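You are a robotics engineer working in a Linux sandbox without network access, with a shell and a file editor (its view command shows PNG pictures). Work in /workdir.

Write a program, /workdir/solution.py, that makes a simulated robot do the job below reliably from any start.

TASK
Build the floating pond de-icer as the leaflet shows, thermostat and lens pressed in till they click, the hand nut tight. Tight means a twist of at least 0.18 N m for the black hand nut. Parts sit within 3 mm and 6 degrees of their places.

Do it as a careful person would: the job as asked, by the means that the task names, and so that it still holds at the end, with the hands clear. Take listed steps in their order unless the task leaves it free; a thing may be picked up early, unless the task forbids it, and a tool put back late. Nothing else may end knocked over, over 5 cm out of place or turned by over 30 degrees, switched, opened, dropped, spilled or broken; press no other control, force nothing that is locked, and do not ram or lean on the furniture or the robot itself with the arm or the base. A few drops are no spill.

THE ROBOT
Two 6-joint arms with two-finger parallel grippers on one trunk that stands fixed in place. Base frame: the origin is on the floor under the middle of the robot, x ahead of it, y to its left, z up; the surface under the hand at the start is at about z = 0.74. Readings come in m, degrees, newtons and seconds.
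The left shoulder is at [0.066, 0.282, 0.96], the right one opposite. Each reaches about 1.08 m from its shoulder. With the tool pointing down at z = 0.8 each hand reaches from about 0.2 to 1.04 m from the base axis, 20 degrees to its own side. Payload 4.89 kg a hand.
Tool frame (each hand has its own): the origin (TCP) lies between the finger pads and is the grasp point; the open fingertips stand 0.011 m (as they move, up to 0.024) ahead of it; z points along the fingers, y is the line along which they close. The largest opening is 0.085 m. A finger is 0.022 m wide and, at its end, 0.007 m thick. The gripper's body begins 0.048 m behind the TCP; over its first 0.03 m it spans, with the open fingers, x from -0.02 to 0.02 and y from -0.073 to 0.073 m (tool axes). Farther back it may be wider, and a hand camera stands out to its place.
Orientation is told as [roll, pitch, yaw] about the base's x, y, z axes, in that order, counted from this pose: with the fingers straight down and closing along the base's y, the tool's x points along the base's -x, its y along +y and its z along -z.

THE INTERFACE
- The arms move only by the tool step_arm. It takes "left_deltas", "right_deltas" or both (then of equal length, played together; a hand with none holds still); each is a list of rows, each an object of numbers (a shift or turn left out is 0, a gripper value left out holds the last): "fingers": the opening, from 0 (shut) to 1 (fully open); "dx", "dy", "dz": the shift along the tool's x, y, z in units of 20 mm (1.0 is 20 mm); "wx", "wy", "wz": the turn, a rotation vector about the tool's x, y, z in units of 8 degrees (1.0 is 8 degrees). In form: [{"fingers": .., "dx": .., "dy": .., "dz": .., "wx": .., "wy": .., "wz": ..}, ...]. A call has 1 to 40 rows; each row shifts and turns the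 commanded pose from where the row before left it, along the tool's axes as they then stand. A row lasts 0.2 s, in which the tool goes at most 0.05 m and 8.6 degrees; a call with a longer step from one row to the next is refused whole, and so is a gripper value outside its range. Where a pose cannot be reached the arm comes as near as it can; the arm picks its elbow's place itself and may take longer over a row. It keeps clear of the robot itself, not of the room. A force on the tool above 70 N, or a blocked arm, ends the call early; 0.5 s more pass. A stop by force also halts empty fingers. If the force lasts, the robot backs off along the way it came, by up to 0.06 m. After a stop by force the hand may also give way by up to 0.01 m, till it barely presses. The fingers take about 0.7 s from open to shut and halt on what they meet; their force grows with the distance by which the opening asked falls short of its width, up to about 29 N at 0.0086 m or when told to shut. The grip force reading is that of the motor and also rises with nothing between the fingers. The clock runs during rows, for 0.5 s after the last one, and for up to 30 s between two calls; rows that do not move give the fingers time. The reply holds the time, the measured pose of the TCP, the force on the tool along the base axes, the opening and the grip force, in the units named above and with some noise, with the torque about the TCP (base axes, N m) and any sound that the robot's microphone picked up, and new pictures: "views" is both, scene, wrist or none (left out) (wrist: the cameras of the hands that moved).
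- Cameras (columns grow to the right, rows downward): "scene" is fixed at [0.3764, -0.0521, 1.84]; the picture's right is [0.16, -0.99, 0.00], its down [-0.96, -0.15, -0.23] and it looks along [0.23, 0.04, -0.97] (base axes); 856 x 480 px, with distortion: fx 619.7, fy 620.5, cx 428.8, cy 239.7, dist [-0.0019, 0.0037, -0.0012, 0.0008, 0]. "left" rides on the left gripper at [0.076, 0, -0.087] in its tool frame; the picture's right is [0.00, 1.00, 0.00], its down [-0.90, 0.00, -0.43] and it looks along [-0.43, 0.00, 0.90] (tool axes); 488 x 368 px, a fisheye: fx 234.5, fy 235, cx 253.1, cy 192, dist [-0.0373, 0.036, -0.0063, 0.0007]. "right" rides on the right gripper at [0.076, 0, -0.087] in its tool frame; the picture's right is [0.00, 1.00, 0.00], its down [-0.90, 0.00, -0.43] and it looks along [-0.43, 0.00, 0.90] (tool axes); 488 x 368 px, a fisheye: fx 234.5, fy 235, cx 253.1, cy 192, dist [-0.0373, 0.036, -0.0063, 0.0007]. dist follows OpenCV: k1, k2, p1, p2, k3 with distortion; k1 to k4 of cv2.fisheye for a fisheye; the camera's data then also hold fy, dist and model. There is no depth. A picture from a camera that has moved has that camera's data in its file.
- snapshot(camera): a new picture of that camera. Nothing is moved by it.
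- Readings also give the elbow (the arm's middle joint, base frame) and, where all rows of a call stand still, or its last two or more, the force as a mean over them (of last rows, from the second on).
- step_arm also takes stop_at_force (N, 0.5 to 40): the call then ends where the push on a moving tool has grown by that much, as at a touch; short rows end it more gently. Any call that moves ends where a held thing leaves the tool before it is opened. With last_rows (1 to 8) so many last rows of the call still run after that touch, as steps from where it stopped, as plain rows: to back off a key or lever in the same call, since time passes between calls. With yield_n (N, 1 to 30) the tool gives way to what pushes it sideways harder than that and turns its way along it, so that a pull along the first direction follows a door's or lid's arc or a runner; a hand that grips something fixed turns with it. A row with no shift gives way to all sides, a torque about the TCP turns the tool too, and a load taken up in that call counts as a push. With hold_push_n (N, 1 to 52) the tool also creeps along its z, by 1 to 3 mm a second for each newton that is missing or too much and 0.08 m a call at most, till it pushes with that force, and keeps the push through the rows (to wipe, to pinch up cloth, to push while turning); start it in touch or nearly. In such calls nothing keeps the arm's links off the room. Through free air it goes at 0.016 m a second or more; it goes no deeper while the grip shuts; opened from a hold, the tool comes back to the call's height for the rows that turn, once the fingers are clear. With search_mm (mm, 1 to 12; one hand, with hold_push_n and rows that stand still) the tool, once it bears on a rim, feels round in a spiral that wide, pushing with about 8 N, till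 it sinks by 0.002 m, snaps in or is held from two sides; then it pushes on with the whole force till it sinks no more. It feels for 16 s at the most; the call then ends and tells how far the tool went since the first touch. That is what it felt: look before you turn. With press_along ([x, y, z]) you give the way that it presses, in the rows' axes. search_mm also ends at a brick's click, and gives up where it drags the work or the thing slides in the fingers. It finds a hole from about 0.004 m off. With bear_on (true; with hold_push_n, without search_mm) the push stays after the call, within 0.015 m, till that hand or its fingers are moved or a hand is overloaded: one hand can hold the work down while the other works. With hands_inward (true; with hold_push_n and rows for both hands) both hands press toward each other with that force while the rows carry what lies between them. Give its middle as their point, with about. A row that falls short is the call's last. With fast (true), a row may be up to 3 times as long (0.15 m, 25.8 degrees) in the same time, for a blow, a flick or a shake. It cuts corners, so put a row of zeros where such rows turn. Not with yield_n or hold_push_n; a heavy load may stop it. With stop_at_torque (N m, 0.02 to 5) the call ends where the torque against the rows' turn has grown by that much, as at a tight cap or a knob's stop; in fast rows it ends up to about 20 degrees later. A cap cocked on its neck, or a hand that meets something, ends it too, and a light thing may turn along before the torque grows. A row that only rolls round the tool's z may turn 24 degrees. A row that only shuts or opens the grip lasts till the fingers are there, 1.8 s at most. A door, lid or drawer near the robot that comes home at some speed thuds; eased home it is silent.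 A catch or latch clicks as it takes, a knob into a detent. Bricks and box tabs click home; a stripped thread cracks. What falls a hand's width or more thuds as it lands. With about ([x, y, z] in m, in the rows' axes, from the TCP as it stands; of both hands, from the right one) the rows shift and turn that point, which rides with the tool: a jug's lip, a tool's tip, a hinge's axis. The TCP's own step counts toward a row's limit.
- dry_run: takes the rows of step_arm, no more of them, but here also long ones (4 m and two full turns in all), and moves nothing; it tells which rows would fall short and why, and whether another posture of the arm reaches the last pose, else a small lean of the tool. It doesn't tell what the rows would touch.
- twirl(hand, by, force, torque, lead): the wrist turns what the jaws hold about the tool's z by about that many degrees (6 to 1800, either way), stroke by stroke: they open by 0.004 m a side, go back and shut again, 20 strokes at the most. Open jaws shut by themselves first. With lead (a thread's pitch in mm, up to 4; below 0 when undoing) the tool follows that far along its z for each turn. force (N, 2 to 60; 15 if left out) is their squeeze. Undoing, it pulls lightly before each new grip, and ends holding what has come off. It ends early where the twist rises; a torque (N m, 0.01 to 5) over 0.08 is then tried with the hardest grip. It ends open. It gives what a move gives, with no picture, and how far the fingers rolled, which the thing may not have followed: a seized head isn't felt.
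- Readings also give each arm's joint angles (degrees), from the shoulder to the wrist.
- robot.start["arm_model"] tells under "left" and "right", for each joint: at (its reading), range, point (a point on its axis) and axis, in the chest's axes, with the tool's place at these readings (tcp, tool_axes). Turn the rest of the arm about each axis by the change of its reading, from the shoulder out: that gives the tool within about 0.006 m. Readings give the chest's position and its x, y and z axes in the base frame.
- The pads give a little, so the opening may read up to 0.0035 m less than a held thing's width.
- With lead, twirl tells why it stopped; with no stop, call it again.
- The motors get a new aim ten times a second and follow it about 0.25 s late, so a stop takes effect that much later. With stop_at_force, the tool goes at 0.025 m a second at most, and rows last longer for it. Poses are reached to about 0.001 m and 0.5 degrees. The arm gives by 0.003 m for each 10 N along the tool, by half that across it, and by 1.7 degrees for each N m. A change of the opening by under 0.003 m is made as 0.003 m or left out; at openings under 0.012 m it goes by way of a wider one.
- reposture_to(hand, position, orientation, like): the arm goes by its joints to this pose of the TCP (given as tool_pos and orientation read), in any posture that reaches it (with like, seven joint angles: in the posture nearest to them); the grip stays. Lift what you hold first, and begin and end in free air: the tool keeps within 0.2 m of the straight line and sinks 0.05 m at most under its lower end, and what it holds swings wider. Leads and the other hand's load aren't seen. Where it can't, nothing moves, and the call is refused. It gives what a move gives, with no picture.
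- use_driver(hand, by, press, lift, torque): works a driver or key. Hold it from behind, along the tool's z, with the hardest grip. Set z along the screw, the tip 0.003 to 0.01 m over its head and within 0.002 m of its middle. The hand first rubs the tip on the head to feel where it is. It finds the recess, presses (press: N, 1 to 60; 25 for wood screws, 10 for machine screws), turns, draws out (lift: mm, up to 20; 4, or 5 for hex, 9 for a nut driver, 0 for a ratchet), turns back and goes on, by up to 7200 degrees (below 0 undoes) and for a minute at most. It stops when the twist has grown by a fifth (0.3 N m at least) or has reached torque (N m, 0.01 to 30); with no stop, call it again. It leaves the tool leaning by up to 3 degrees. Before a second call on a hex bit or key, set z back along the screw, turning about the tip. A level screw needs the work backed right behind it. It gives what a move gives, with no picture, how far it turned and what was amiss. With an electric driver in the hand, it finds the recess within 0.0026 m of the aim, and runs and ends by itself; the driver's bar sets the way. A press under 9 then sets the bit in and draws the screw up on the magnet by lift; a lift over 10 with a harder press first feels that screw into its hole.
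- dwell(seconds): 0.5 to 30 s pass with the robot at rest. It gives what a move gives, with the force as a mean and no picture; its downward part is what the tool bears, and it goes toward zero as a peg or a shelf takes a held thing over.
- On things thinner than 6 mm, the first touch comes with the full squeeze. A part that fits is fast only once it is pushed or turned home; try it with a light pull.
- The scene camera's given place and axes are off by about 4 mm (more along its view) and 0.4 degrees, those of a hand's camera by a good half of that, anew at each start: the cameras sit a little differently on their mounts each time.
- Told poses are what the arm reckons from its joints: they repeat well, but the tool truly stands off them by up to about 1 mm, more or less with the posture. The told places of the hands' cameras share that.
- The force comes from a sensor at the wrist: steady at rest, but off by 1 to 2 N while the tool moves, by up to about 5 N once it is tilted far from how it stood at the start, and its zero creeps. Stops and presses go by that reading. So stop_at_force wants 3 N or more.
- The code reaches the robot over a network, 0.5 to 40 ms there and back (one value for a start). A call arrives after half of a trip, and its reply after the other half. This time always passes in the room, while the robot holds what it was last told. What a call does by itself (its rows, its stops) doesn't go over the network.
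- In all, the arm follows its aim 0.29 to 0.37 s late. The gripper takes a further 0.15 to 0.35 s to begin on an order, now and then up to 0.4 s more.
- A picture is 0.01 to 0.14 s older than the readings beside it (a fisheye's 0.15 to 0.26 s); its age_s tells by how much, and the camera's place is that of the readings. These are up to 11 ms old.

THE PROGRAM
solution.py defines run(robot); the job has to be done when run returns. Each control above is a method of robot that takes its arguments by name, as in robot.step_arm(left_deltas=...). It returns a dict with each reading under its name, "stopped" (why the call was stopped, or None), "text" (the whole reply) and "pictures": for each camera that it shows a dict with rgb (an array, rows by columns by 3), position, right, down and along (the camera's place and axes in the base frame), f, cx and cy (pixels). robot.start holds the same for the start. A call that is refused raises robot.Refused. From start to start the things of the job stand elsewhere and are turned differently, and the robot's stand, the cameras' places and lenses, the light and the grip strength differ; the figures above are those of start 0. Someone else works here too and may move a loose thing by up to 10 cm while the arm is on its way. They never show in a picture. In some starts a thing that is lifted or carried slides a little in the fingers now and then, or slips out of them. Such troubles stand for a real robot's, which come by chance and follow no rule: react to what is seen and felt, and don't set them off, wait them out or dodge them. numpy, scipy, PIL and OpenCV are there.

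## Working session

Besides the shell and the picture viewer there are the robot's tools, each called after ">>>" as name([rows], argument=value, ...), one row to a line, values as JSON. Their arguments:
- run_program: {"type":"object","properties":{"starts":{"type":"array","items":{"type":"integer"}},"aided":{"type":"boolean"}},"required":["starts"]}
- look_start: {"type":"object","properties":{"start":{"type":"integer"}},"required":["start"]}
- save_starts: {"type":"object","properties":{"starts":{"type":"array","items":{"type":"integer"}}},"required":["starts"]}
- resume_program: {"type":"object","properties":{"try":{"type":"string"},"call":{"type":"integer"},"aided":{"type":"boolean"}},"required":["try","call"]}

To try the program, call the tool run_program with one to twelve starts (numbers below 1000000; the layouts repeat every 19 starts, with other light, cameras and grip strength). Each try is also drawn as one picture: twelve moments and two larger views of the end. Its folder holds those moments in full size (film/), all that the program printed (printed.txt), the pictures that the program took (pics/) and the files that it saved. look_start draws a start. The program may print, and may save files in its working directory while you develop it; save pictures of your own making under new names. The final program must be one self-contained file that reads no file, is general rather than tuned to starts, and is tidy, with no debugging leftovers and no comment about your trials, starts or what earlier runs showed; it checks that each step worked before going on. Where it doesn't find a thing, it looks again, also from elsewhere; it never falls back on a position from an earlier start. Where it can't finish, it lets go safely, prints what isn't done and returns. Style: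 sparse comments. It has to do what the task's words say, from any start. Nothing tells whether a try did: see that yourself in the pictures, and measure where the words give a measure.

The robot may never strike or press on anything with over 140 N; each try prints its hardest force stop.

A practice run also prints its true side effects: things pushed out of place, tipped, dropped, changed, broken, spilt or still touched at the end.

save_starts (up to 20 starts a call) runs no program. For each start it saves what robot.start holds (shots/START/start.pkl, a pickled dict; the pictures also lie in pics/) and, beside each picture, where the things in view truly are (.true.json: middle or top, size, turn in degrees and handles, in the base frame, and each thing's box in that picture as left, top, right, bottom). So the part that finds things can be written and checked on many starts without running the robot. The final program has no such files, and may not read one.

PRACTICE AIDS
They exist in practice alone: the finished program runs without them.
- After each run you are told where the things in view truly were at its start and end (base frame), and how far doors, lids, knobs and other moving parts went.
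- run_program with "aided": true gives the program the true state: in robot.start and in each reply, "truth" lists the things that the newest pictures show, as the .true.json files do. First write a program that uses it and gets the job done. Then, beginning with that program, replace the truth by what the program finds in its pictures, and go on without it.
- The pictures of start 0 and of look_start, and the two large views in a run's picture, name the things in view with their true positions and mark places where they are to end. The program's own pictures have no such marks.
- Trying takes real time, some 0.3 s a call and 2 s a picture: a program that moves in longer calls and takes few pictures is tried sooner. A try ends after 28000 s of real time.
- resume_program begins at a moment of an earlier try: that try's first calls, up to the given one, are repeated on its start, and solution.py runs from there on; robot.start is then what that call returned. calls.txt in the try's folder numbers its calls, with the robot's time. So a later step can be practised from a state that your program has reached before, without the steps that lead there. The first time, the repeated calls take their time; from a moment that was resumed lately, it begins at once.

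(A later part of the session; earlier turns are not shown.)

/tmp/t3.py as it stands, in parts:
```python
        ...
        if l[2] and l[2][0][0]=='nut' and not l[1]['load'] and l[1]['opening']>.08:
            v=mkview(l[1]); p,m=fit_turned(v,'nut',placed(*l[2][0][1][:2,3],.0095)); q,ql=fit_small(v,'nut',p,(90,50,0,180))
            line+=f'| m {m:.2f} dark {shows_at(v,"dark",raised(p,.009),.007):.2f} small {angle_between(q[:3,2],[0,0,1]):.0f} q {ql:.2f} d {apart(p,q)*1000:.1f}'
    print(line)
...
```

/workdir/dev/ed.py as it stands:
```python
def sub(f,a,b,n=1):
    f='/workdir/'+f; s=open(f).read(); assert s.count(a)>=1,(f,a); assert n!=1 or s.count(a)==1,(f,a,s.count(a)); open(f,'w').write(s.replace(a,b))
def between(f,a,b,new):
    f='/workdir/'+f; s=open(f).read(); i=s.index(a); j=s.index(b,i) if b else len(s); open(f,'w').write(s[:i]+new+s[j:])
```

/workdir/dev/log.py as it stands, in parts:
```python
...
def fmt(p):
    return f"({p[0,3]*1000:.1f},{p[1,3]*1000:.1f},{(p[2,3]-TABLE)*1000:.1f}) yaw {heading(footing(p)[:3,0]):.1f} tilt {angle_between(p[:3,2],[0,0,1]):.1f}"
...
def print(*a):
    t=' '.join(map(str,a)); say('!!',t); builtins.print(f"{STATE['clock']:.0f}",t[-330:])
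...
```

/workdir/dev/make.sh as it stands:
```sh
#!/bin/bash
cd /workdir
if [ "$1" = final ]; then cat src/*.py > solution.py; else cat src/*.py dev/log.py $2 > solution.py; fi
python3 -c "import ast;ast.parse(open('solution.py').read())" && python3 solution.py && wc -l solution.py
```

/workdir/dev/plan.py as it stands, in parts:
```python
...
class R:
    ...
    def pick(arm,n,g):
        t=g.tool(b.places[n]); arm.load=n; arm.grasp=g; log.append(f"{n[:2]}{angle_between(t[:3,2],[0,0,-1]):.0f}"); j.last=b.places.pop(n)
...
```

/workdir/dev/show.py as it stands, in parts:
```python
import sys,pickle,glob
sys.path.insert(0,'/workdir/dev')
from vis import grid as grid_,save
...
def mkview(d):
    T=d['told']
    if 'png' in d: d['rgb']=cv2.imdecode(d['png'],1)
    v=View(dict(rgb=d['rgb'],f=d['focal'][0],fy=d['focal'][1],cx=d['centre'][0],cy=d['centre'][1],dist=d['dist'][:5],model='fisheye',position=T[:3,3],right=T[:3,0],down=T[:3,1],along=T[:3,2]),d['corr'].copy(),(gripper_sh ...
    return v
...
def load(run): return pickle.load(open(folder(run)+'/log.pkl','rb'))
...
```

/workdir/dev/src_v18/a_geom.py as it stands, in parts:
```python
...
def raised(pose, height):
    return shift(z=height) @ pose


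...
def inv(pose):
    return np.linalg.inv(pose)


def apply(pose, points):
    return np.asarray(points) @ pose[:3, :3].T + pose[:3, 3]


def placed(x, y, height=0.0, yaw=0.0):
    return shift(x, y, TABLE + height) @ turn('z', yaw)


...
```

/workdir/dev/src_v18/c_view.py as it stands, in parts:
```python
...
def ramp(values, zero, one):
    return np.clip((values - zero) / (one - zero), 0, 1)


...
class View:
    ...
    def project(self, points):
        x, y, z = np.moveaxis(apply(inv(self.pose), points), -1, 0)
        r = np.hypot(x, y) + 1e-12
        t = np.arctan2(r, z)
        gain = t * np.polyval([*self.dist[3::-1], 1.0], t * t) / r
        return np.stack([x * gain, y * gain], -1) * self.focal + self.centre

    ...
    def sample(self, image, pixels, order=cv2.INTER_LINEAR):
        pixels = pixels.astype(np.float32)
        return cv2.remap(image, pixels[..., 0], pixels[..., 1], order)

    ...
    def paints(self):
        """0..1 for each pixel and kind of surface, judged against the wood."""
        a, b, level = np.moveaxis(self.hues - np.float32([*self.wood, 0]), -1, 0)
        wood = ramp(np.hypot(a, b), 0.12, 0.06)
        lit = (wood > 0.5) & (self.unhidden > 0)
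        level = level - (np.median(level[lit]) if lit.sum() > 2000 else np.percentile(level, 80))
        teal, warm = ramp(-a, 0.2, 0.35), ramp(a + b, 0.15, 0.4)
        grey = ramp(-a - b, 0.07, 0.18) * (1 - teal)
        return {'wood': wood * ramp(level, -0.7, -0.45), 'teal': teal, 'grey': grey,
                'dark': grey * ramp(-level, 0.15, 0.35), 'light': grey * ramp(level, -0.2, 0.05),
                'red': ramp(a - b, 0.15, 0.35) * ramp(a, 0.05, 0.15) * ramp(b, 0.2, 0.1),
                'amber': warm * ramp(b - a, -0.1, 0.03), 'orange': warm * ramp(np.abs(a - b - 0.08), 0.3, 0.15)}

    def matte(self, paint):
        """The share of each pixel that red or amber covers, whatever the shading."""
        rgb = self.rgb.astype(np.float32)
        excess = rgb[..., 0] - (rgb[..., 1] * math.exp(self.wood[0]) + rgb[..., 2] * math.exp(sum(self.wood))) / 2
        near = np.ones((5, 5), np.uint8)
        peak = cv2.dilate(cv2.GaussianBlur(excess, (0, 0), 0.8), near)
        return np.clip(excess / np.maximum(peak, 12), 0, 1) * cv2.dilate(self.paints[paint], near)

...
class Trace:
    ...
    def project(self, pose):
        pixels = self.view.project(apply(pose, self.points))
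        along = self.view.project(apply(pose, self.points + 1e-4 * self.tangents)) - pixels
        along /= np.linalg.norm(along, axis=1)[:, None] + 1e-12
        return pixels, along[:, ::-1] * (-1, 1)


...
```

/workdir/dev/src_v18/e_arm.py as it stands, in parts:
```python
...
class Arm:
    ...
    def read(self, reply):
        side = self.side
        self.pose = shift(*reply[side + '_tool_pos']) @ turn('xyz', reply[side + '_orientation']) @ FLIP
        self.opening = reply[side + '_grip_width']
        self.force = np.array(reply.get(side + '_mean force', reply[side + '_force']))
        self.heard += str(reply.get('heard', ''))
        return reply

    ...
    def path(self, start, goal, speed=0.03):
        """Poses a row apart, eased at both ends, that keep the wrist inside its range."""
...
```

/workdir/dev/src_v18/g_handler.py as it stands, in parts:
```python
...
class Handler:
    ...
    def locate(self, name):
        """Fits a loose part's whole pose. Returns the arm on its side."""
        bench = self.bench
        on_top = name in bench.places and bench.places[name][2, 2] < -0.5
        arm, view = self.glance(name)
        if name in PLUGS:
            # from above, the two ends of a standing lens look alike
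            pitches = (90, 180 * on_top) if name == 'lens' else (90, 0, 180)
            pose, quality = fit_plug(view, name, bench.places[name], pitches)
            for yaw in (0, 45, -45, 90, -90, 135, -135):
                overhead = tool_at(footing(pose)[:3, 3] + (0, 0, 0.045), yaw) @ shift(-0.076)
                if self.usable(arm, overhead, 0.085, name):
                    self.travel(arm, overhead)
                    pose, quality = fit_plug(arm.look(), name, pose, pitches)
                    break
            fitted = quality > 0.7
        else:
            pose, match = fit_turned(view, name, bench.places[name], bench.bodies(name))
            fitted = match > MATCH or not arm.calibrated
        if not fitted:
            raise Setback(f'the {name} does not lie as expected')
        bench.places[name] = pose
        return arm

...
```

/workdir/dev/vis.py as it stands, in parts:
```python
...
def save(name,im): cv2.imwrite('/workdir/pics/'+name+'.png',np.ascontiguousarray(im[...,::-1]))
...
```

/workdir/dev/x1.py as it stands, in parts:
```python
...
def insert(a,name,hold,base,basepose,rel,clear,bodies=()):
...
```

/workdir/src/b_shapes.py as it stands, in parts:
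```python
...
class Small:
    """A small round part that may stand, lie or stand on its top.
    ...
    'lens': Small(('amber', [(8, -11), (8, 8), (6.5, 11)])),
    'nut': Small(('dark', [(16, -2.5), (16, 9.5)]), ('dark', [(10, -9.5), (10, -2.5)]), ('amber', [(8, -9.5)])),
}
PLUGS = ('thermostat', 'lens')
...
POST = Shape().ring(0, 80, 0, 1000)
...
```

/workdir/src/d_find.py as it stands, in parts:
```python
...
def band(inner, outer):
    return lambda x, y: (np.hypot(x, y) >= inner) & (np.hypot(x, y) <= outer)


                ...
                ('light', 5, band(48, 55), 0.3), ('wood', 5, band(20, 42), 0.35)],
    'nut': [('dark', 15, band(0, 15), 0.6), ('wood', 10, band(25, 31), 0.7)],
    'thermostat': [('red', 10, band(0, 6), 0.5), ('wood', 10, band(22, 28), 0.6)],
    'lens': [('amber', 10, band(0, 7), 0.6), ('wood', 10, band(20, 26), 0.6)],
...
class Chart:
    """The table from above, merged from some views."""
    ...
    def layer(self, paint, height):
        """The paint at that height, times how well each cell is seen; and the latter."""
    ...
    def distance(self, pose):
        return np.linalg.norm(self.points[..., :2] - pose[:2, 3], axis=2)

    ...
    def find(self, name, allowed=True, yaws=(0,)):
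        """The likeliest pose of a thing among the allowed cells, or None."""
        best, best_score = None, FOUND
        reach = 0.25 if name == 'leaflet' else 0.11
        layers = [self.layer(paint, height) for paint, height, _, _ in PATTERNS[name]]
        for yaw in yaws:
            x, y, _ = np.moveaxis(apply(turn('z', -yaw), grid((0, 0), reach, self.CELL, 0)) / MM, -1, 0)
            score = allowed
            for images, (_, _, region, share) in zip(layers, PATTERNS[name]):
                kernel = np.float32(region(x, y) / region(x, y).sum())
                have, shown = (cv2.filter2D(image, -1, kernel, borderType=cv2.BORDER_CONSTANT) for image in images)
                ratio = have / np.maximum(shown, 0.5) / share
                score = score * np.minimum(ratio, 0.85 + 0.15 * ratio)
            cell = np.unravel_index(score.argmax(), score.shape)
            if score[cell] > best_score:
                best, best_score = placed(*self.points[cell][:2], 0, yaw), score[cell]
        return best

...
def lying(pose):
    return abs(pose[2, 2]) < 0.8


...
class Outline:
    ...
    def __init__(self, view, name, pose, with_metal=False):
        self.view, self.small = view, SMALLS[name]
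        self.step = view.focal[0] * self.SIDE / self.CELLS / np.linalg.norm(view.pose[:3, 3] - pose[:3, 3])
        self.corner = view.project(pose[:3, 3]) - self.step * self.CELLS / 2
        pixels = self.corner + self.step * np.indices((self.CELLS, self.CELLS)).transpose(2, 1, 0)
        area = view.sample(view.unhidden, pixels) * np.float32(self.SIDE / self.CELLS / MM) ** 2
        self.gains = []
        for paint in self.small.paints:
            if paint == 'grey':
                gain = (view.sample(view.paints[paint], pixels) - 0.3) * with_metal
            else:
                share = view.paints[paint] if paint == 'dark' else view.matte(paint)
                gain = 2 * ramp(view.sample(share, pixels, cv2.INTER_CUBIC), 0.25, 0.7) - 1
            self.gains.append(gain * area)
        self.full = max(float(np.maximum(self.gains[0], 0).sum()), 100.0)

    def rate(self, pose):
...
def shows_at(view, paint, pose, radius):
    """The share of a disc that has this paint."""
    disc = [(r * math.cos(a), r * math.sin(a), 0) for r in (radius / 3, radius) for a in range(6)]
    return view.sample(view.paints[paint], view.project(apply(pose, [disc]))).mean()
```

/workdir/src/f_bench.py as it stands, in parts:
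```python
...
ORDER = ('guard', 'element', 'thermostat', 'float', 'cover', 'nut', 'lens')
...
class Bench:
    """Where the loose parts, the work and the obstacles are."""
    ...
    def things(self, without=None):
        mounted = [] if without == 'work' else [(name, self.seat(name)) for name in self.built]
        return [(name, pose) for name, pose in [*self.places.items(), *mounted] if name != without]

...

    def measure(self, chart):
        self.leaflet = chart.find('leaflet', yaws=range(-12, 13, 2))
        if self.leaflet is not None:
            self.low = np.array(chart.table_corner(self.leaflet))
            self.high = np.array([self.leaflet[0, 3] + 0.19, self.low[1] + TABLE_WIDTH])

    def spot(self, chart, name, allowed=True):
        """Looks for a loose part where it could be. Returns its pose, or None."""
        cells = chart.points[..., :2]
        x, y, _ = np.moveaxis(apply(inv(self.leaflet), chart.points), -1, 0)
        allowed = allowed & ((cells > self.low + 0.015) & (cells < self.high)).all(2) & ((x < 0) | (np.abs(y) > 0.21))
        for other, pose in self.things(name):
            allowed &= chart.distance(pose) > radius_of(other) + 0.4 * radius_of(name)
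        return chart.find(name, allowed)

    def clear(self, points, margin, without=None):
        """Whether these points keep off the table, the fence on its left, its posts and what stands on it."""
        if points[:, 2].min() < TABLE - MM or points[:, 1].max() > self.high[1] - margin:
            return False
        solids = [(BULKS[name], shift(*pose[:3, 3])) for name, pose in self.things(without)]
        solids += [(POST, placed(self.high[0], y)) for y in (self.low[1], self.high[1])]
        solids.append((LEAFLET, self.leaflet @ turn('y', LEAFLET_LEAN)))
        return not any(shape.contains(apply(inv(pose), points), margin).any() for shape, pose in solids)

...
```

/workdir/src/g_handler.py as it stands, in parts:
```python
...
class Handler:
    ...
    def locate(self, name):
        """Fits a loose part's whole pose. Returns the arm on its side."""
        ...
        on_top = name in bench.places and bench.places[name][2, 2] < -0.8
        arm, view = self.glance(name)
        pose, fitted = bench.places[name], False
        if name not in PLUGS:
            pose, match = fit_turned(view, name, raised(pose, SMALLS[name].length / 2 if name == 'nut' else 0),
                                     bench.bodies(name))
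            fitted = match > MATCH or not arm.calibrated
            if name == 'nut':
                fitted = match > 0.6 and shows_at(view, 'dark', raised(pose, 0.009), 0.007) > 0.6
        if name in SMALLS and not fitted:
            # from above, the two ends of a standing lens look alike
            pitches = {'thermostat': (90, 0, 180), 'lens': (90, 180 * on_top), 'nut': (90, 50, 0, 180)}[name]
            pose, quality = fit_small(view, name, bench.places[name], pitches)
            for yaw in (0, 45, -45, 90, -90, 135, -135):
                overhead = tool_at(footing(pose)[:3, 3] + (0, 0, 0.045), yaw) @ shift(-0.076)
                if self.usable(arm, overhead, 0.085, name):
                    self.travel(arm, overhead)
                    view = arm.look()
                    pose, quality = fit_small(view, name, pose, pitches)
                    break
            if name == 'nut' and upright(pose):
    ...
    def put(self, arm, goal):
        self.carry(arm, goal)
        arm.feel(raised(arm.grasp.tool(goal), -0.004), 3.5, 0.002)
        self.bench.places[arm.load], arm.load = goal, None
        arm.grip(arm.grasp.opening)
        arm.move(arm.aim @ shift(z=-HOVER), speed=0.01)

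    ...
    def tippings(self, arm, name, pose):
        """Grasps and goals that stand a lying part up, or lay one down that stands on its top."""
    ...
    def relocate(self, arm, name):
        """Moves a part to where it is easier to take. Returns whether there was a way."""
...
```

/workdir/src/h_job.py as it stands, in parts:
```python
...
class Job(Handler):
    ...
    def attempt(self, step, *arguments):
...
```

View /workdir/pics/a.png

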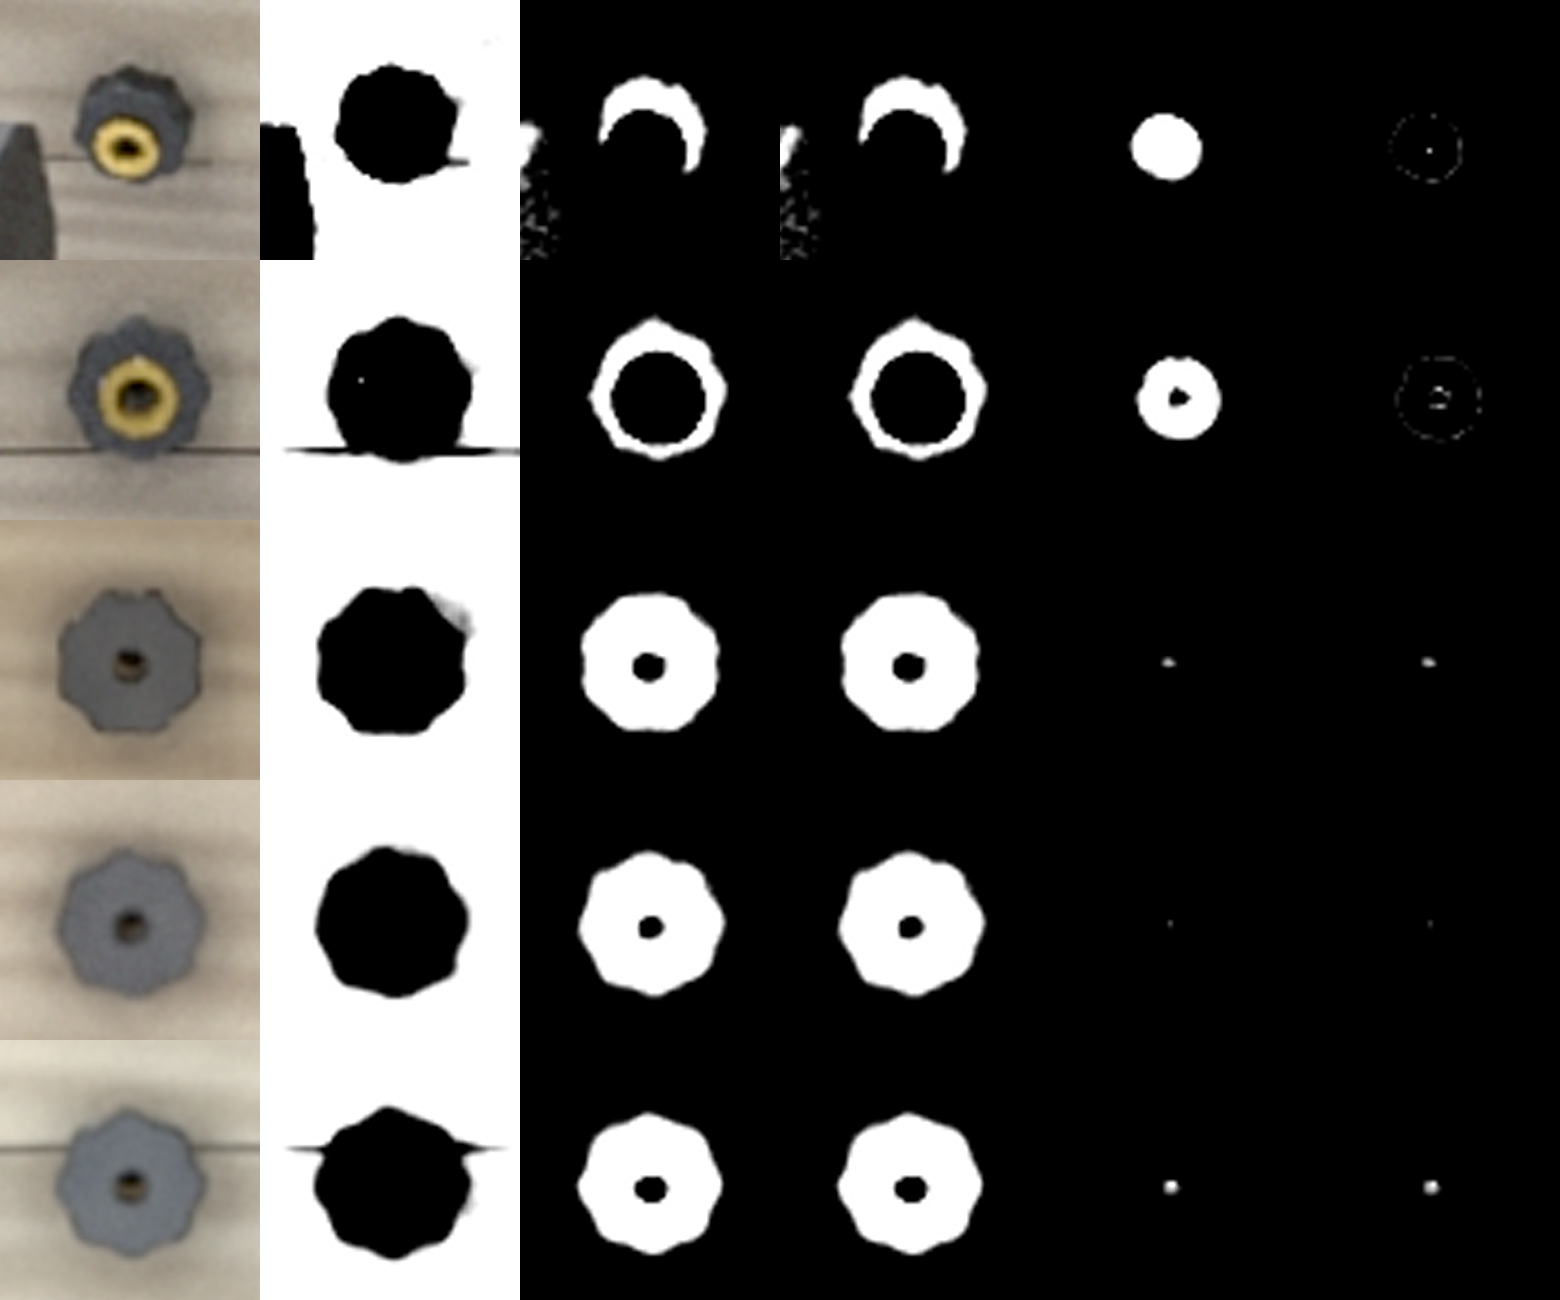

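```bash
cd /workdir && cat > /tmp/e1.py <<'E'
exec(open('dev/ed.py').read())
sub('src/c_view.py',"""        return {'wood': wood * ramp(level, -0.7, -0.45), 'teal': teal, 'grey': grey,
                'dark': grey * ramp(-level, 0.15, 0.35), 'light': grey * ramp(level, -0.2, 0.05),
                'red': ramp(a - b, 0.15, 0.35) * ramp(a, 0.05, 0.15) * ramp(b, 0.2, 0.1),
                'amber': warm * ramp(b - a, -0.1, 0.03), 'orange': warm * ramp(np.abs(a - b - 0.08), 0.3, 0.15)}
""","""        dark, amber = grey * ramp(-level, 0.15, 0.35), warm * ramp(b - a, -0.1, 0.03)
        return {'wood': wood * ramp(level, -0.7, -0.45), 'teal': teal, 'grey': grey,
                'dark': dark, 'light': grey * ramp(level, -0.2, 0.05), 'amber': amber,
                'dark or brass': cv2.morphologyEx(np.maximum(dark, amber), cv2.MORPH_CLOSE, np.ones((5, 5), np.uint8)),
                'red': ramp(a - b, 0.15, 0.35) * ramp(a, 0.05, 0.15) * ramp(b, 0.2, 0.1),
                'orange': warm * ramp(np.abs(a - b - 0.08), 0.3, 0.15)}
""")
sub('src/b_shapes.py',"""    'nut': Small(('dark', [(16, -2.5), (16, 9.5)]), ('dark', [(10, -9.5), (10, -2.5)]), ('amber', [(8, -9.5)])),
""","""    'nut': Small(('dark or brass', [(16, -2.5), (16, 9.5)]), ('amber', [(8.5, -9.5), (8.5, -2.5)])),
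""")
sub('src/d_find.py',"""    'nut': [('dark', 15, band(0, 15), 0.6), ('wood', 10, band(25, 31), 0.7)],
""","""    'nut': [('dark or brass', 12, band(0, 15), 0.8), ('dark', 12, band(0, 17), 0.12), ('wood', 10, band(25, 31), 0.7)],
""")
E
python3 /tmp/e1.py; cat > /tmp/t5.py <<'E'
import sys; sys.path.insert(0,'/workdir/dev')
from show import *
def crop(v,P,size=390,r=22):
    c=v.project(P[:3,3]); k=size/2/r
    M=np.array([[k,0,size/2-k*c[0]],[0,k,size/2-k*c[1]]])
    f=lambda im:cv2.warpAffine(im,M,(size,size),flags=cv2.INTER_CUBIC)
    g=lambda p:np.repeat((np.clip(f(p.astype(np.float32)),0,1)*255).astype(np.uint8)[...,None],3,2)
    return [(255*(f(v.rgb)/255)**.7).astype(np.uint8)]+[g(v.paints[p]) for p in ('dark or brass',)]
ims=[]
L=load('18:53')
for i in (70,71,72,73,74,75): ims+=crop(mkview(L[i][1]),placed(.768,-.268,.01))
save('a',grid_(ims,4))
E
python3 /tmp/t5.py; ls start0/pics; cat dev/dims.py | head -30
```

```text
000_left.json
000_left.png
000_right.json
000_right.png
000_scene.json
000_scene.png
import sys; sys.path.insert(0,'/workdir/dev')
from vis import *
from calib0 import corrected
from scipy.spatial.transform import Rotation as Rot
from scipy.optimize import least_squares
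from scipy.ndimage import map_coordinates
L=pickle.load(open('runs/003_start10/log.pkl','rb'))
def circle(cx,cy,z,r,n):
    a=(np.arange(n)+.5)*2*np.pi/n
    return np.stack([cx+r*np.cos(a),cy+r*np.sin(a),z+0*a],1),np.stack([-np.sin(a),np.cos(a),0*a],1)
def line(p,q,n):
    p=np.array(p,float);q=np.array(q,float); t=(np.arange(n)+1)/(n+1)
    return p+t[:,None]*(q-p),np.tile((q-p)/np.linalg.norm(q-p),(n,1))
def sides(eye,cx,cy,r,z0,z1,n):
    d=eye[:2]-(cx,cy); D=np.hypot(*d); a=np.arctan2(d[1],d[0]); b=np.arccos(min(1,r/D))
    return [line((cx+r*np.cos(a+s*b),cy+r*np.sin(a+s*b),z0),(cx+r*np.cos(a+s*b),cy+r*np.sin(a+s*b),z1),n) for s in(1,-1)]
def rounded(eye,r0,r1,z0,z1,rad,n):
    out=[]
    a=(np.arange(n)+.5)*2*np.pi/n; er=np.stack([np.cos(a),np.sin(a),0*a],1)
    for s in (1,-1):
        P=er*(r1 if s>0 else r0)+[0,0,(z0+z1)/2]
        for _ in range(3):
            v=eye-P; vr=(v*er).sum(1); nr,nz=s*v[:,2],-s*vr; h=np.hypot(nr,nz); nr,nz=nr/h,nz/h
            P=er*((r1-rad if s>0 else r0+rad)+rad*nr)[:,None]; P[:,2]=np.where(nz>0,z1-rad,z0+rad)+rad*nz
        out.append((P,np.stack([-np.sin(a),np.cos(a),0*a],1)))
    return out
D0=dict(
 element=dict(ri=47,ro=55.5,rz0=-1,rz1=7,hr=13.5,hz=22,br=5.5,cx=-31,co=11.5,ci=8.7,cz=16,px=32,pr=8.5,pz=69,by=11,bz=16,bx=56),
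 guard=dict(ro=73,ri=66,z=38,zb=33,sr=5,sz=100,cx0=13,cx1=44,cy=15.5,cz=18,czb=7,ccx=20,hr=14,hz=8,sw=3.5,spz=4,bri=60,bz=5),
 cover=dict(r=58,t=4,hr=17,hz=17,br=5.5,px=32,pr=9.5,sx=-36,so=11,si=8.5,sz=11),
```

View /workdir/pics/a.png

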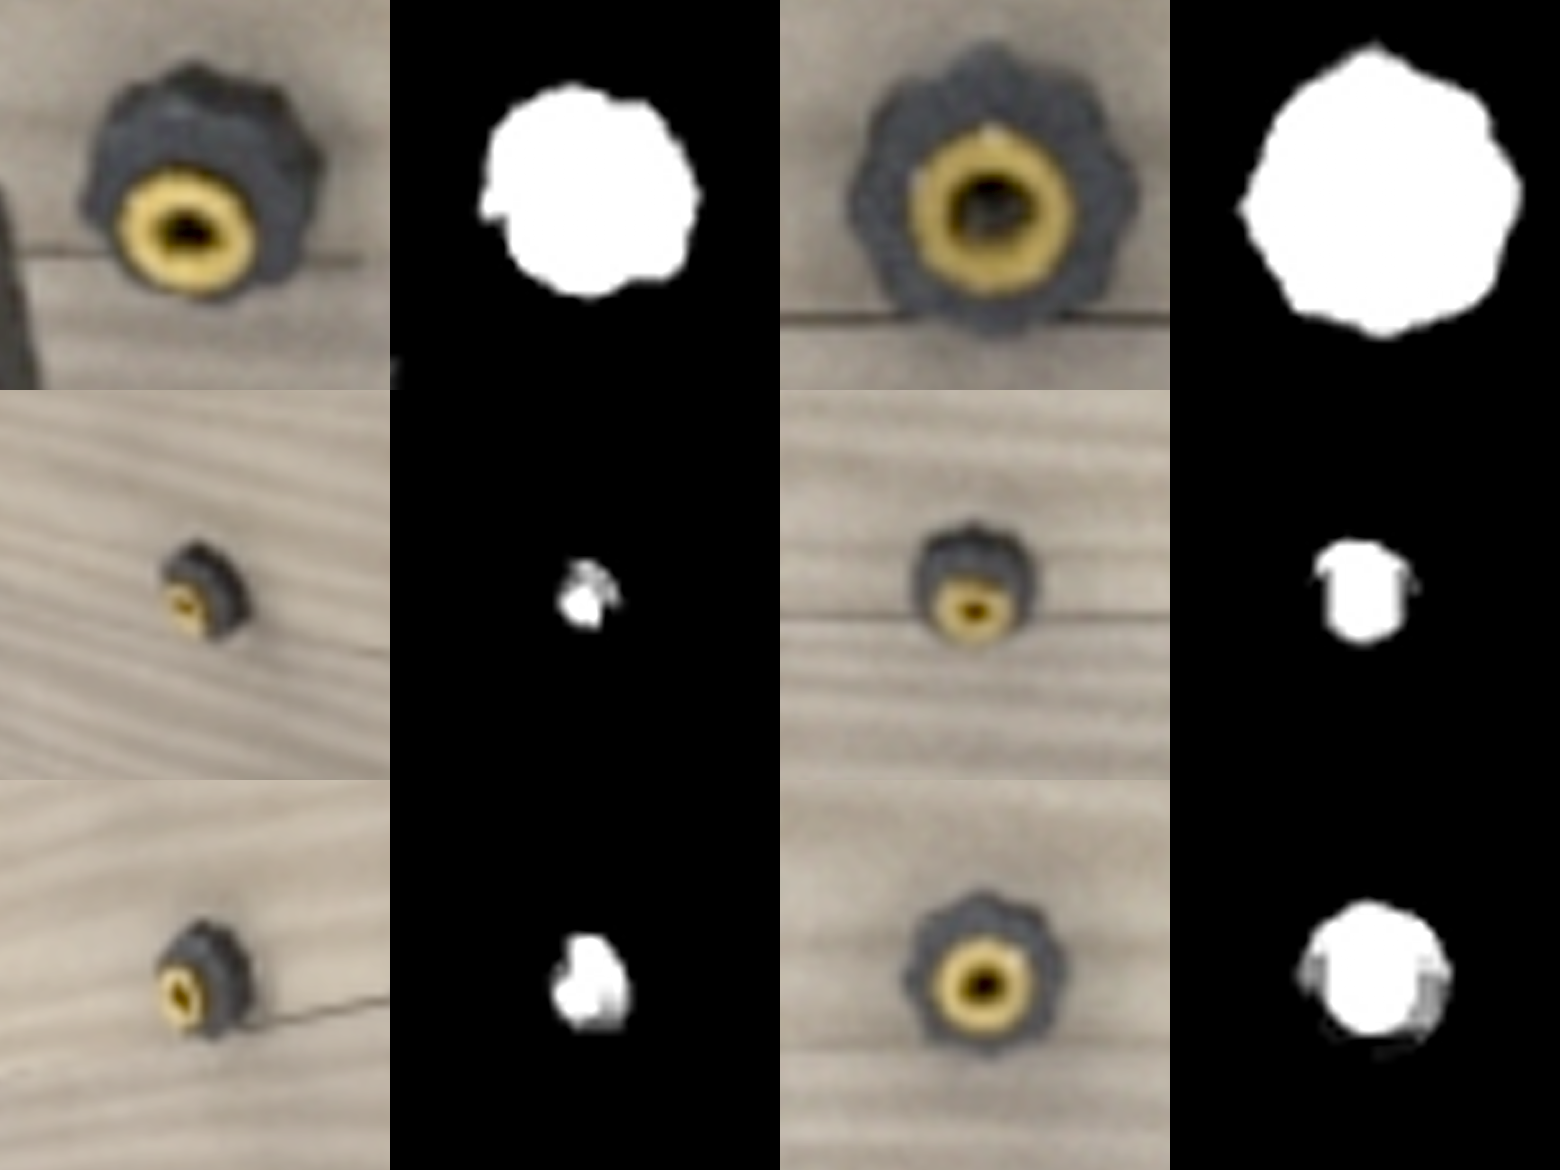

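```bash
cd /workdir && cat > /tmp/e1.py <<'E'
exec(open('dev/ed.py').read())
between('src/c_view.py',"        dark, amber = grey *","    def matte","""        wood = wood * ramp(level, -0.7, -0.45)
        return {'wood': wood, 'solid': 1 - wood, 'teal': teal, 'grey': grey,
                'dark': grey * ramp(-level, 0.15, 0.35), 'light': grey * ramp(level, -0.2, 0.05),
                'red': ramp(a - b, 0.15, 0.35) * ramp(a, 0.05, 0.15) * ramp(b, 0.2, 0.1),
                'amber': warm * ramp(b - a, -0.1, 0.03), 'orange': warm * ramp(np.abs(a - b - 0.08), 0.3, 0.15)}

""")
sub('src/c_view.py','''        """The share of each pixel that red or amber covers, whatever the shading."""
''','''        """The share of each pixel that red, amber or black covers, whatever the shading."""
        if paint == 'black':
            return self.paints['solid'] - self.matte('amber')
''')
sub('src/b_shapes.py',"""    'nut': Small(('dark or brass', [(16, -2.5), (16, 9.5)]), ('amber', [(8.5, -9.5), (8.5, -2.5)])),
""","""    'nut': Small(('black', [(16.3, -2.5), (16.3, 9.5)]), ('black', [(10, -9.5), (10, -2.5)]), ('amber', [(8.5, -9.5)])),
""")
sub('src/d_find.py',"[('dark or brass', 12, band(0, 15), 0.8)","[('solid', 12, band(0, 15), 0.85)")
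sub('src/d_find.py',"""                share = view.paints[paint] if paint == 'dark' else view.matte(paint)
                gain = 2 * ramp(view.sample(share, pixels, cv2.INTER_CUBIC), 0.25, 0.7) - 1
""","""                gain = 2 * ramp(view.sample(view.matte(paint), pixels, cv2.INTER_CUBIC), 0.25, 0.7) - 1
""")
sub('src/d_find.py',"""        self.full = max(float(np.maximum(self.gains[0], 0).sum()), 100.0)
""","""        self.full = float(np.clip(np.maximum(self.gains[0], 0).sum(), 100, 700))
""")
E
python3 /tmp/e1.py; sed -i 's/(90,50,0,180)/(90,0,180)/g; s/shows_at(v,"dark",raised(p,.009),.007)/shows_at(v,"amber",raised(p,.009),.007)/g' /tmp/t3.py; python3 /tmp/t3.py
```

```text
53 2.01/1.19@[ 1.01 -0.63] 1.18/1.18@[ 1.01 -0.64] 1.48/0.07@[ 0.54 -0.01] 1.48/0.81@[ 1.01 -0.67] | m 0.77 dark 0.03 small 0 q 1.23 d 0.4
59 2.04/1.69@[1.12 0.58] | m 0.87 dark 0.00 small 0 q 1.30 d 0.5| m 0.84 dark 0.00 small 0 q 1.30 d 0.7
60 1.94/1.24@[1.09 0.53] | m 0.81 dark 0.01 small 0 q 1.25 d 0.4| m 0.79 dark 0.00 small 0 q 1.28 d 0.3| m 0.80 dark 0.00 small 0 q 1.30 d 0.4
61 2.03/1.50@[ 1.11 -0.52] | m 0.79 dark 0.00 small 0 q 1.23 d 0.6
62 2.04/1.20@[1.07 0.52] | m 0.83 dark 0.00 small 0 q 1.30 d 0.7
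63 1.97/1.51@[ 1.12 -0.49] | m 0.84 dark 0.01 small 0 q 1.20 d 0.2| m 0.78 dark 0.00 small 0 q 1.20 d 0.3
64 1.96/1.14@[1.06 0.64] | m 0.80 dark 0.00 small 0 q 1.23 d 0.2
66 1.99/1.59@[ 1.17 -0.48] | m 0.77 dark 0.07 small 0 q 1.26 d 0.5
67 1.98/1.19@[ 1.02 -0.58] | m 0.83 dark 0.00 small 0 q 1.26 d 0.5
68 2.01/1.65@[1.07 0.47] | m 0.74 dark 0.01 small 0 q 1.21 d 0.5| m 0.77 dark 0.00 small 0 q 1.24 d 0.6
69 2.04/1.53@[1.06 0.48] | m 0.81 dark 0.01 small 0 q 1.20 d 0.3
70 2.02/1.70@[1.12 0.57] | m 0.83 dark 0.06 small 0 q 1.18 d 0.2
[ 0.767 -0.267] 0.5038759689922481 0.8901182 180.0 1.121790073751319 [ 0.768375 -0.267375]
[ 0.767 -0.267] 0.578125 0.8761347 180.0 1.0905149514334542 [ 0.76825   -0.2660625]
```

```bash
cd /workdir && cat > /tmp/t6.py <<'E'
import sys; sys.path.insert(0,'/workdir/dev')
from show import *
ims=[]
for st in (53,59,66,68):
    L=load(f'18:{st}')
    V=[mkview(L[i][1]) for i in range(4)]; c=Chart(V,(.72,0),.75); b=Bench(); b.measure(c)
    w=c.layer('wood',10)[0]; d=c.layer('dark',10)[0]; s=c.layer('wood',10)[1]
    im=(np.dstack([w*.8,w*.6+d*.3,d])*255).astype(np.uint8)
    cells=c.points[...,:2]; x,y,_=np.moveaxis(apply(inv(b.leaflet),c.points),-1,0)
    al=((cells>b.low+.015)&(cells<b.high)).all(2)&((x<0)|(abs(y)>.21))
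    im[al^np.roll(al,1,0)|al^np.roll(al,1,1)]=(0,255,0)
    r=np.hypot(cells[...,0]-.066,abs(cells[...,1])-.282); im[abs(r-.97)<.002]=(255,0,0)
    ims.append(cv2.resize(im[::-1,::-1][60:420],(800,576))); print(b.low,b.high,b.leaflet[:2,3])
save('a',np.vstack([np.hstack(ims[:2]),np.hstack(ims[2:])]))
lay=pickle.load(open('dev/layouts.pkl','rb'))
print(type(lay), list(lay.items())[0] if isinstance(lay,dict) else lay[0])
E
python3 /tmp/t6.py
```

```text
[ 0.24 -0.69] [1.042 0.61 ] [ 0.852 -0.048]
[ 0.336 -0.651] [1.144 0.649] [0.954 0.   ]
[ 0.36  -0.552] [1.189 0.748] [0.999 0.096]
[ 0.285 -0.75 ] [1.093 0.55 ] [ 0.903 -0.102]
<class 'dict'> (0, {'low': array([ 0.24 , -0.702]), 'leaflet': array([[ 0.99939083, -0.0348995 ,  0.        ,  0.837     ],
       [ 0.0348995 ,  0.99939083,  0.        , -0.033     ],
       [ 0.        ,  0.        ,  1.        ,  0.74      ],
       [ 0.        ,  0.        ,  0.        ,  1.        ]]), 'T': {'guard': {'name': 'slotted heater guard', 'centre': [0.576, -0.025, 0.79], 'size': [0.146, 0.146, 0.101], 'yaw': 28.0, 'tilt': 0, 'foot_top_z': [0.74, 0.841], 'box': [59, 60, 133, 146]}, 'element': {'name': 'heating element', 'centre': [0.593, -0.237, 0.774], 'size': [0.111, 0.111, 0.071], 'yaw': 156.0, 'tilt': 0, 'foot_top_z': [0.739, 0.81], 'box': [11, 98, 59, 151]}, 'float': {'name': 'ring float', 'centre': [0.636, 0.197, 0.759], 'size': [0.176, 0.176, 0.038], 'yaw': -177.0, 'tilt': 0, 'foot_top_z': [0.74, 0.778], 'box': [143, 73, 240, 170]}, 'cover': {'name': 'teal cover', 'centre': [0.878, -0.359, 0.748], 'size': [0.116, 0.116, 0.017], 'yaw': -72.0, 'tilt': 0, 'foot_top_z': [0.74, 0.757], 'box': [32, 202, 57, 234]}, 'thermostat': {'name': 'red thermostat', 'centre': [0.711, -0.357, 0.748], 'size': [0.016, 0.016, 0.025], 'yaw': 24.0, 'tilt':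 90, 'foot_top_z': [0.74, 0.756], 'box': [22, 165, 30, 175]}, 'nut': {'name': 'black hand nut', 'centre': [0.624, -0.45, 0.749], 'size': [0.034, 0.034, 0.019], 'yaw': 122.0, 'tilt': 0, 'foot_top_z': [0.74, 0.759], 'box': [-1, 138, 9, 152]}, 'lens': {'name': 'amber lens', 'centre': [0.792, 0.228, 0.748], 'size': [0.016, 0.016, 0.022], 'yaw': 64.0, 'tilt': 90, 'foot_top_z': [0.74, 0.756], 'box': [208, 192, 219, 201]}}})
```

View /workdir/pics/a.png

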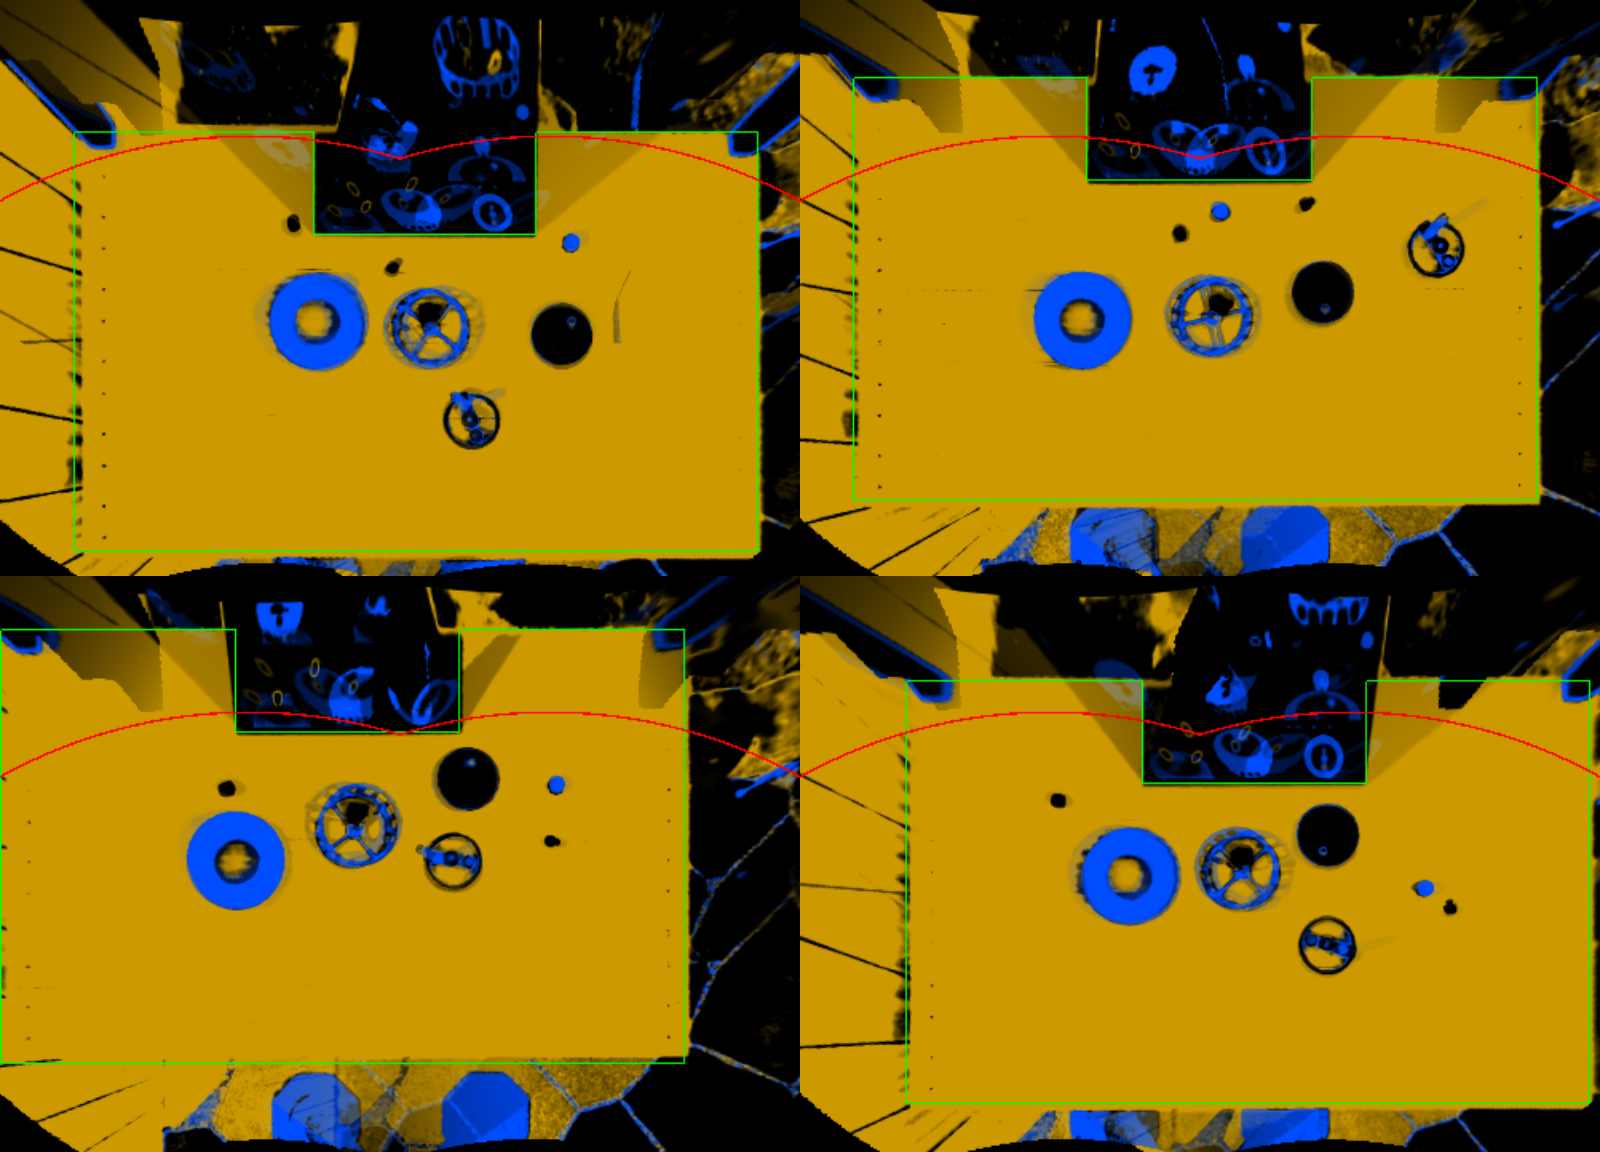

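```bash
cd /workdir && cat > /tmp/e1.py <<'E'
exec(open('dev/ed.py').read())
sub('src/d_find.py',"score = score * np.minimum(ratio, 0.85 + 0.15 * ratio)","score = score * np.interp(ratio, (0, 1, 2), (0, 1, 1.15))")
sub('src/f_bench.py',"""        for other, pose in self.things(name):
            allowed &= chart""","""        for post in self.posts():
            allowed &= chart.distance(post) > 0.13
        for other, pose in self.things(name):
            allowed &= chart""")
sub('src/f_bench.py',"""    def measure(self, chart):
""","""    def posts(self):
        return [placed(self.high[0], y) for y in (self.low[1], self.high[1])]

    def measure(self, chart):
""")
sub('src/f_bench.py',"""[(POST, placed(self.high[0], y)) for y in (self.low[1], self.high[1])]""","""[(POST, post) for post in self.posts()]""")
sub('src/g_handler.py',"""match > 0.6 and shows_at(view, 'dark', raised(pose, 0.009), 0.007) > 0.6""","""match > 0.6 and shows_at(view, 'amber', raised(pose, 0.009), 0.007) < 0.3""")
sub('src/g_handler.py',"""            pitches = {'thermostat': (90, 0, 180), 'lens': (90, 180 * on_top), 'nut': (90, 50, 0, 180)}[name]
""","""            pitches = (90, 180 * on_top) if name == 'lens' else (90, 0, 180)
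""")
E
python3 /tmp/e1.py
sed -i 's/score=score\*np.minimum(r,.85+.15\*r)/score=score*np.interp(r,(0,1,2),(0,1,1.15))/; s/^        for n,p in th.items():/        for p in b.posts(): al\&=c.distance(p)>.13\n&/' /tmp/t3.py; python3 /tmp/t3.py | cut -c1-150; cat dev/t_find.py | head -40
```

```text
53 1.25/0.65@[0.65 0.07] 1.18/0.62@[0.57 0.08] 1.26/0.07@[ 0.54 -0.01] 1.25/0.44@[0.9  0.17] | m 0.77 dark 0.03 small 0 q 1.23 d 0.4
59 1.25/0.63@[0.68 0.05] | m 0.87 dark 0.00 small 0 q 1.30 d 0.5| m 0.84 dark 0.00 small 0 q 1.30 d 0.7
60 1.25/0.63@[0.82 0.07] | m 0.81 dark 0.01 small 0 q 1.25 d 0.4| m 0.79 dark 0.00 small 0 q 1.28 d 0.3| m 0.80 dark 0.00 small 0 q 1.30 d 0.4
61 1.24/0.67@[ 0.76 -0.03] | m 0.79 dark 0.00 small 0 q 1.23 d 0.6
62 1.25/0.68@[0.76 0.04] | m 0.83 dark 0.00 small 0 q 1.30 d 0.7
63 1.25/0.84@[0.81 0.02] | m 0.84 dark 0.01 small 0 q 1.20 d 0.2| m 0.78 dark 0.00 small 0 q 1.20 d 0.3
64 1.25/0.57@[ 0.72 -0.01] | m 0.80 dark 0.00 small 0 q 1.23 d 0.2
66 1.25/0.66@[0.8  0.01] | m 0.77 dark 0.07 small 0 q 1.26 d 0.5
67 1.25/0.66@[ 0.63 -0.05] | m 0.83 dark 0.00 small 0 q 1.26 d 0.5
68 1.24/0.66@[ 0.7  -0.01] | m 0.74 dark 0.01 small 0 q 1.21 d 0.5| m 0.77 dark 0.00 small 0 q 1.24 d 0.6
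69 1.25/0.69@[ 0.9  -0.23] | m 0.81 dark 0.01 small 0 q 1.20 d 0.3
70 1.25/0.70@[ 0.87 -0.01] | m 0.83 dark 0.06 small 0 q 1.18 d 0.2
[ 0.767 -0.267] 0.5038759689922481 0.8901182 180.0 1.121790073751319 [ 0.768375 -0.267375]
[ 0.77  -0.267] 0.578125 0.87164086 180.0 1.0959963771275112 [ 0.7683125 -0.266    ]
import sys,time; sys.path.insert(0,'/workdir/dev')
from sv import *
ims=[]
RAD=dict(float=.09,guard=.075,cover=.06,element=.057,nut=.018,thermostat=.012,lens=.012)
for s in range(19,38):
    V=survey(s); T=truth(s); t0=time.process_time()
    C=Chart(V[:4],(.7,0),.7); line=f'{s} '
    L,_=C.find('leaflet',yaws=range(-12,13,2))
    taken=[(L@shift(x,y),.06) for x in (.05,.12,.2,.28) for y in np.linspace(-.16,.16,5)]
    for n in RAD:
        oth=taken+[(placed(*T[m]['centre'][:2]),RAD[m]+RAD[n]*.7) for m in RAD if m!=n]
        p,sc=C.find(n,oth)
        vals=[]
        i,j=np.round((p[:2,3]-C.points[0,0,:2])/C.CELL).astype(int)
        x,y,_=np.moveaxis((C.points-p[:3,3])/MM,-1,0)
        for paint,h,reg,sh in PATTERNS[n]: vals.append(round(float(C.layer(paint,h)[0][reg(x,y)].mean()),2))
        q,s2=C.find(n,oth+[(p,RAD[n]+.02)])
        line+=f'{n[:4]} {sc:.2f}/{s2:.2f}'+(f'@{np.round(q[:2,3],2)}' if s2>.6 else '')+(f'{vals}' if n in ('element','nut') else '')+' | '
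    print(line)
    w,seen=C.layer('wood',0); ims.append(cv2.resize(np.uint8(np.dstack([w,w,seen])*255)[::-1,::-1],(300,300),interpolation=cv2.INTER_AREA))
save('a',grid_(ims,5))
```

```bash
cd /workdir && cat > dev/h_flip.py <<'E'
def build(self):
    self.attempt(self.survey, ORDER); self.attempt(self.set_out); self.attempt(self.settle_in)
    def force():
        for _ in range(5):
            arm=self.locate('nut'); pose=self.bench.places['nut']
            if pose[2,2]<-.8: return
            fake=pose@UPSIDE_DOWN if lying(pose) else pose
            mg=self.mounting_grasp; self.mounting_grasp=lambda *a:True
            way=next(self.tippings(arm,'nut',fake),None); del self.mounting_grasp
            if way is None: self.relocate(arm,'nut'); continue
            g,goal=way
            if lying(pose): g=g._replace(hold=g.hold@UPSIDE_DOWN); goal=goal@UPSIDE_DOWN
            self.pick(arm,'nut',g); self.put(arm,goal)
    self.attempt(force)
    print('FORCED', fmt(self.bench.places['nut']))
    del self.bench.places['nut']
    self.attempt(self.fetch,'nut')
    print('FETCHED')
Job.build=build
E
dev/make.sh log dev/h_flip.py
```

```text
1844 solution.py
```

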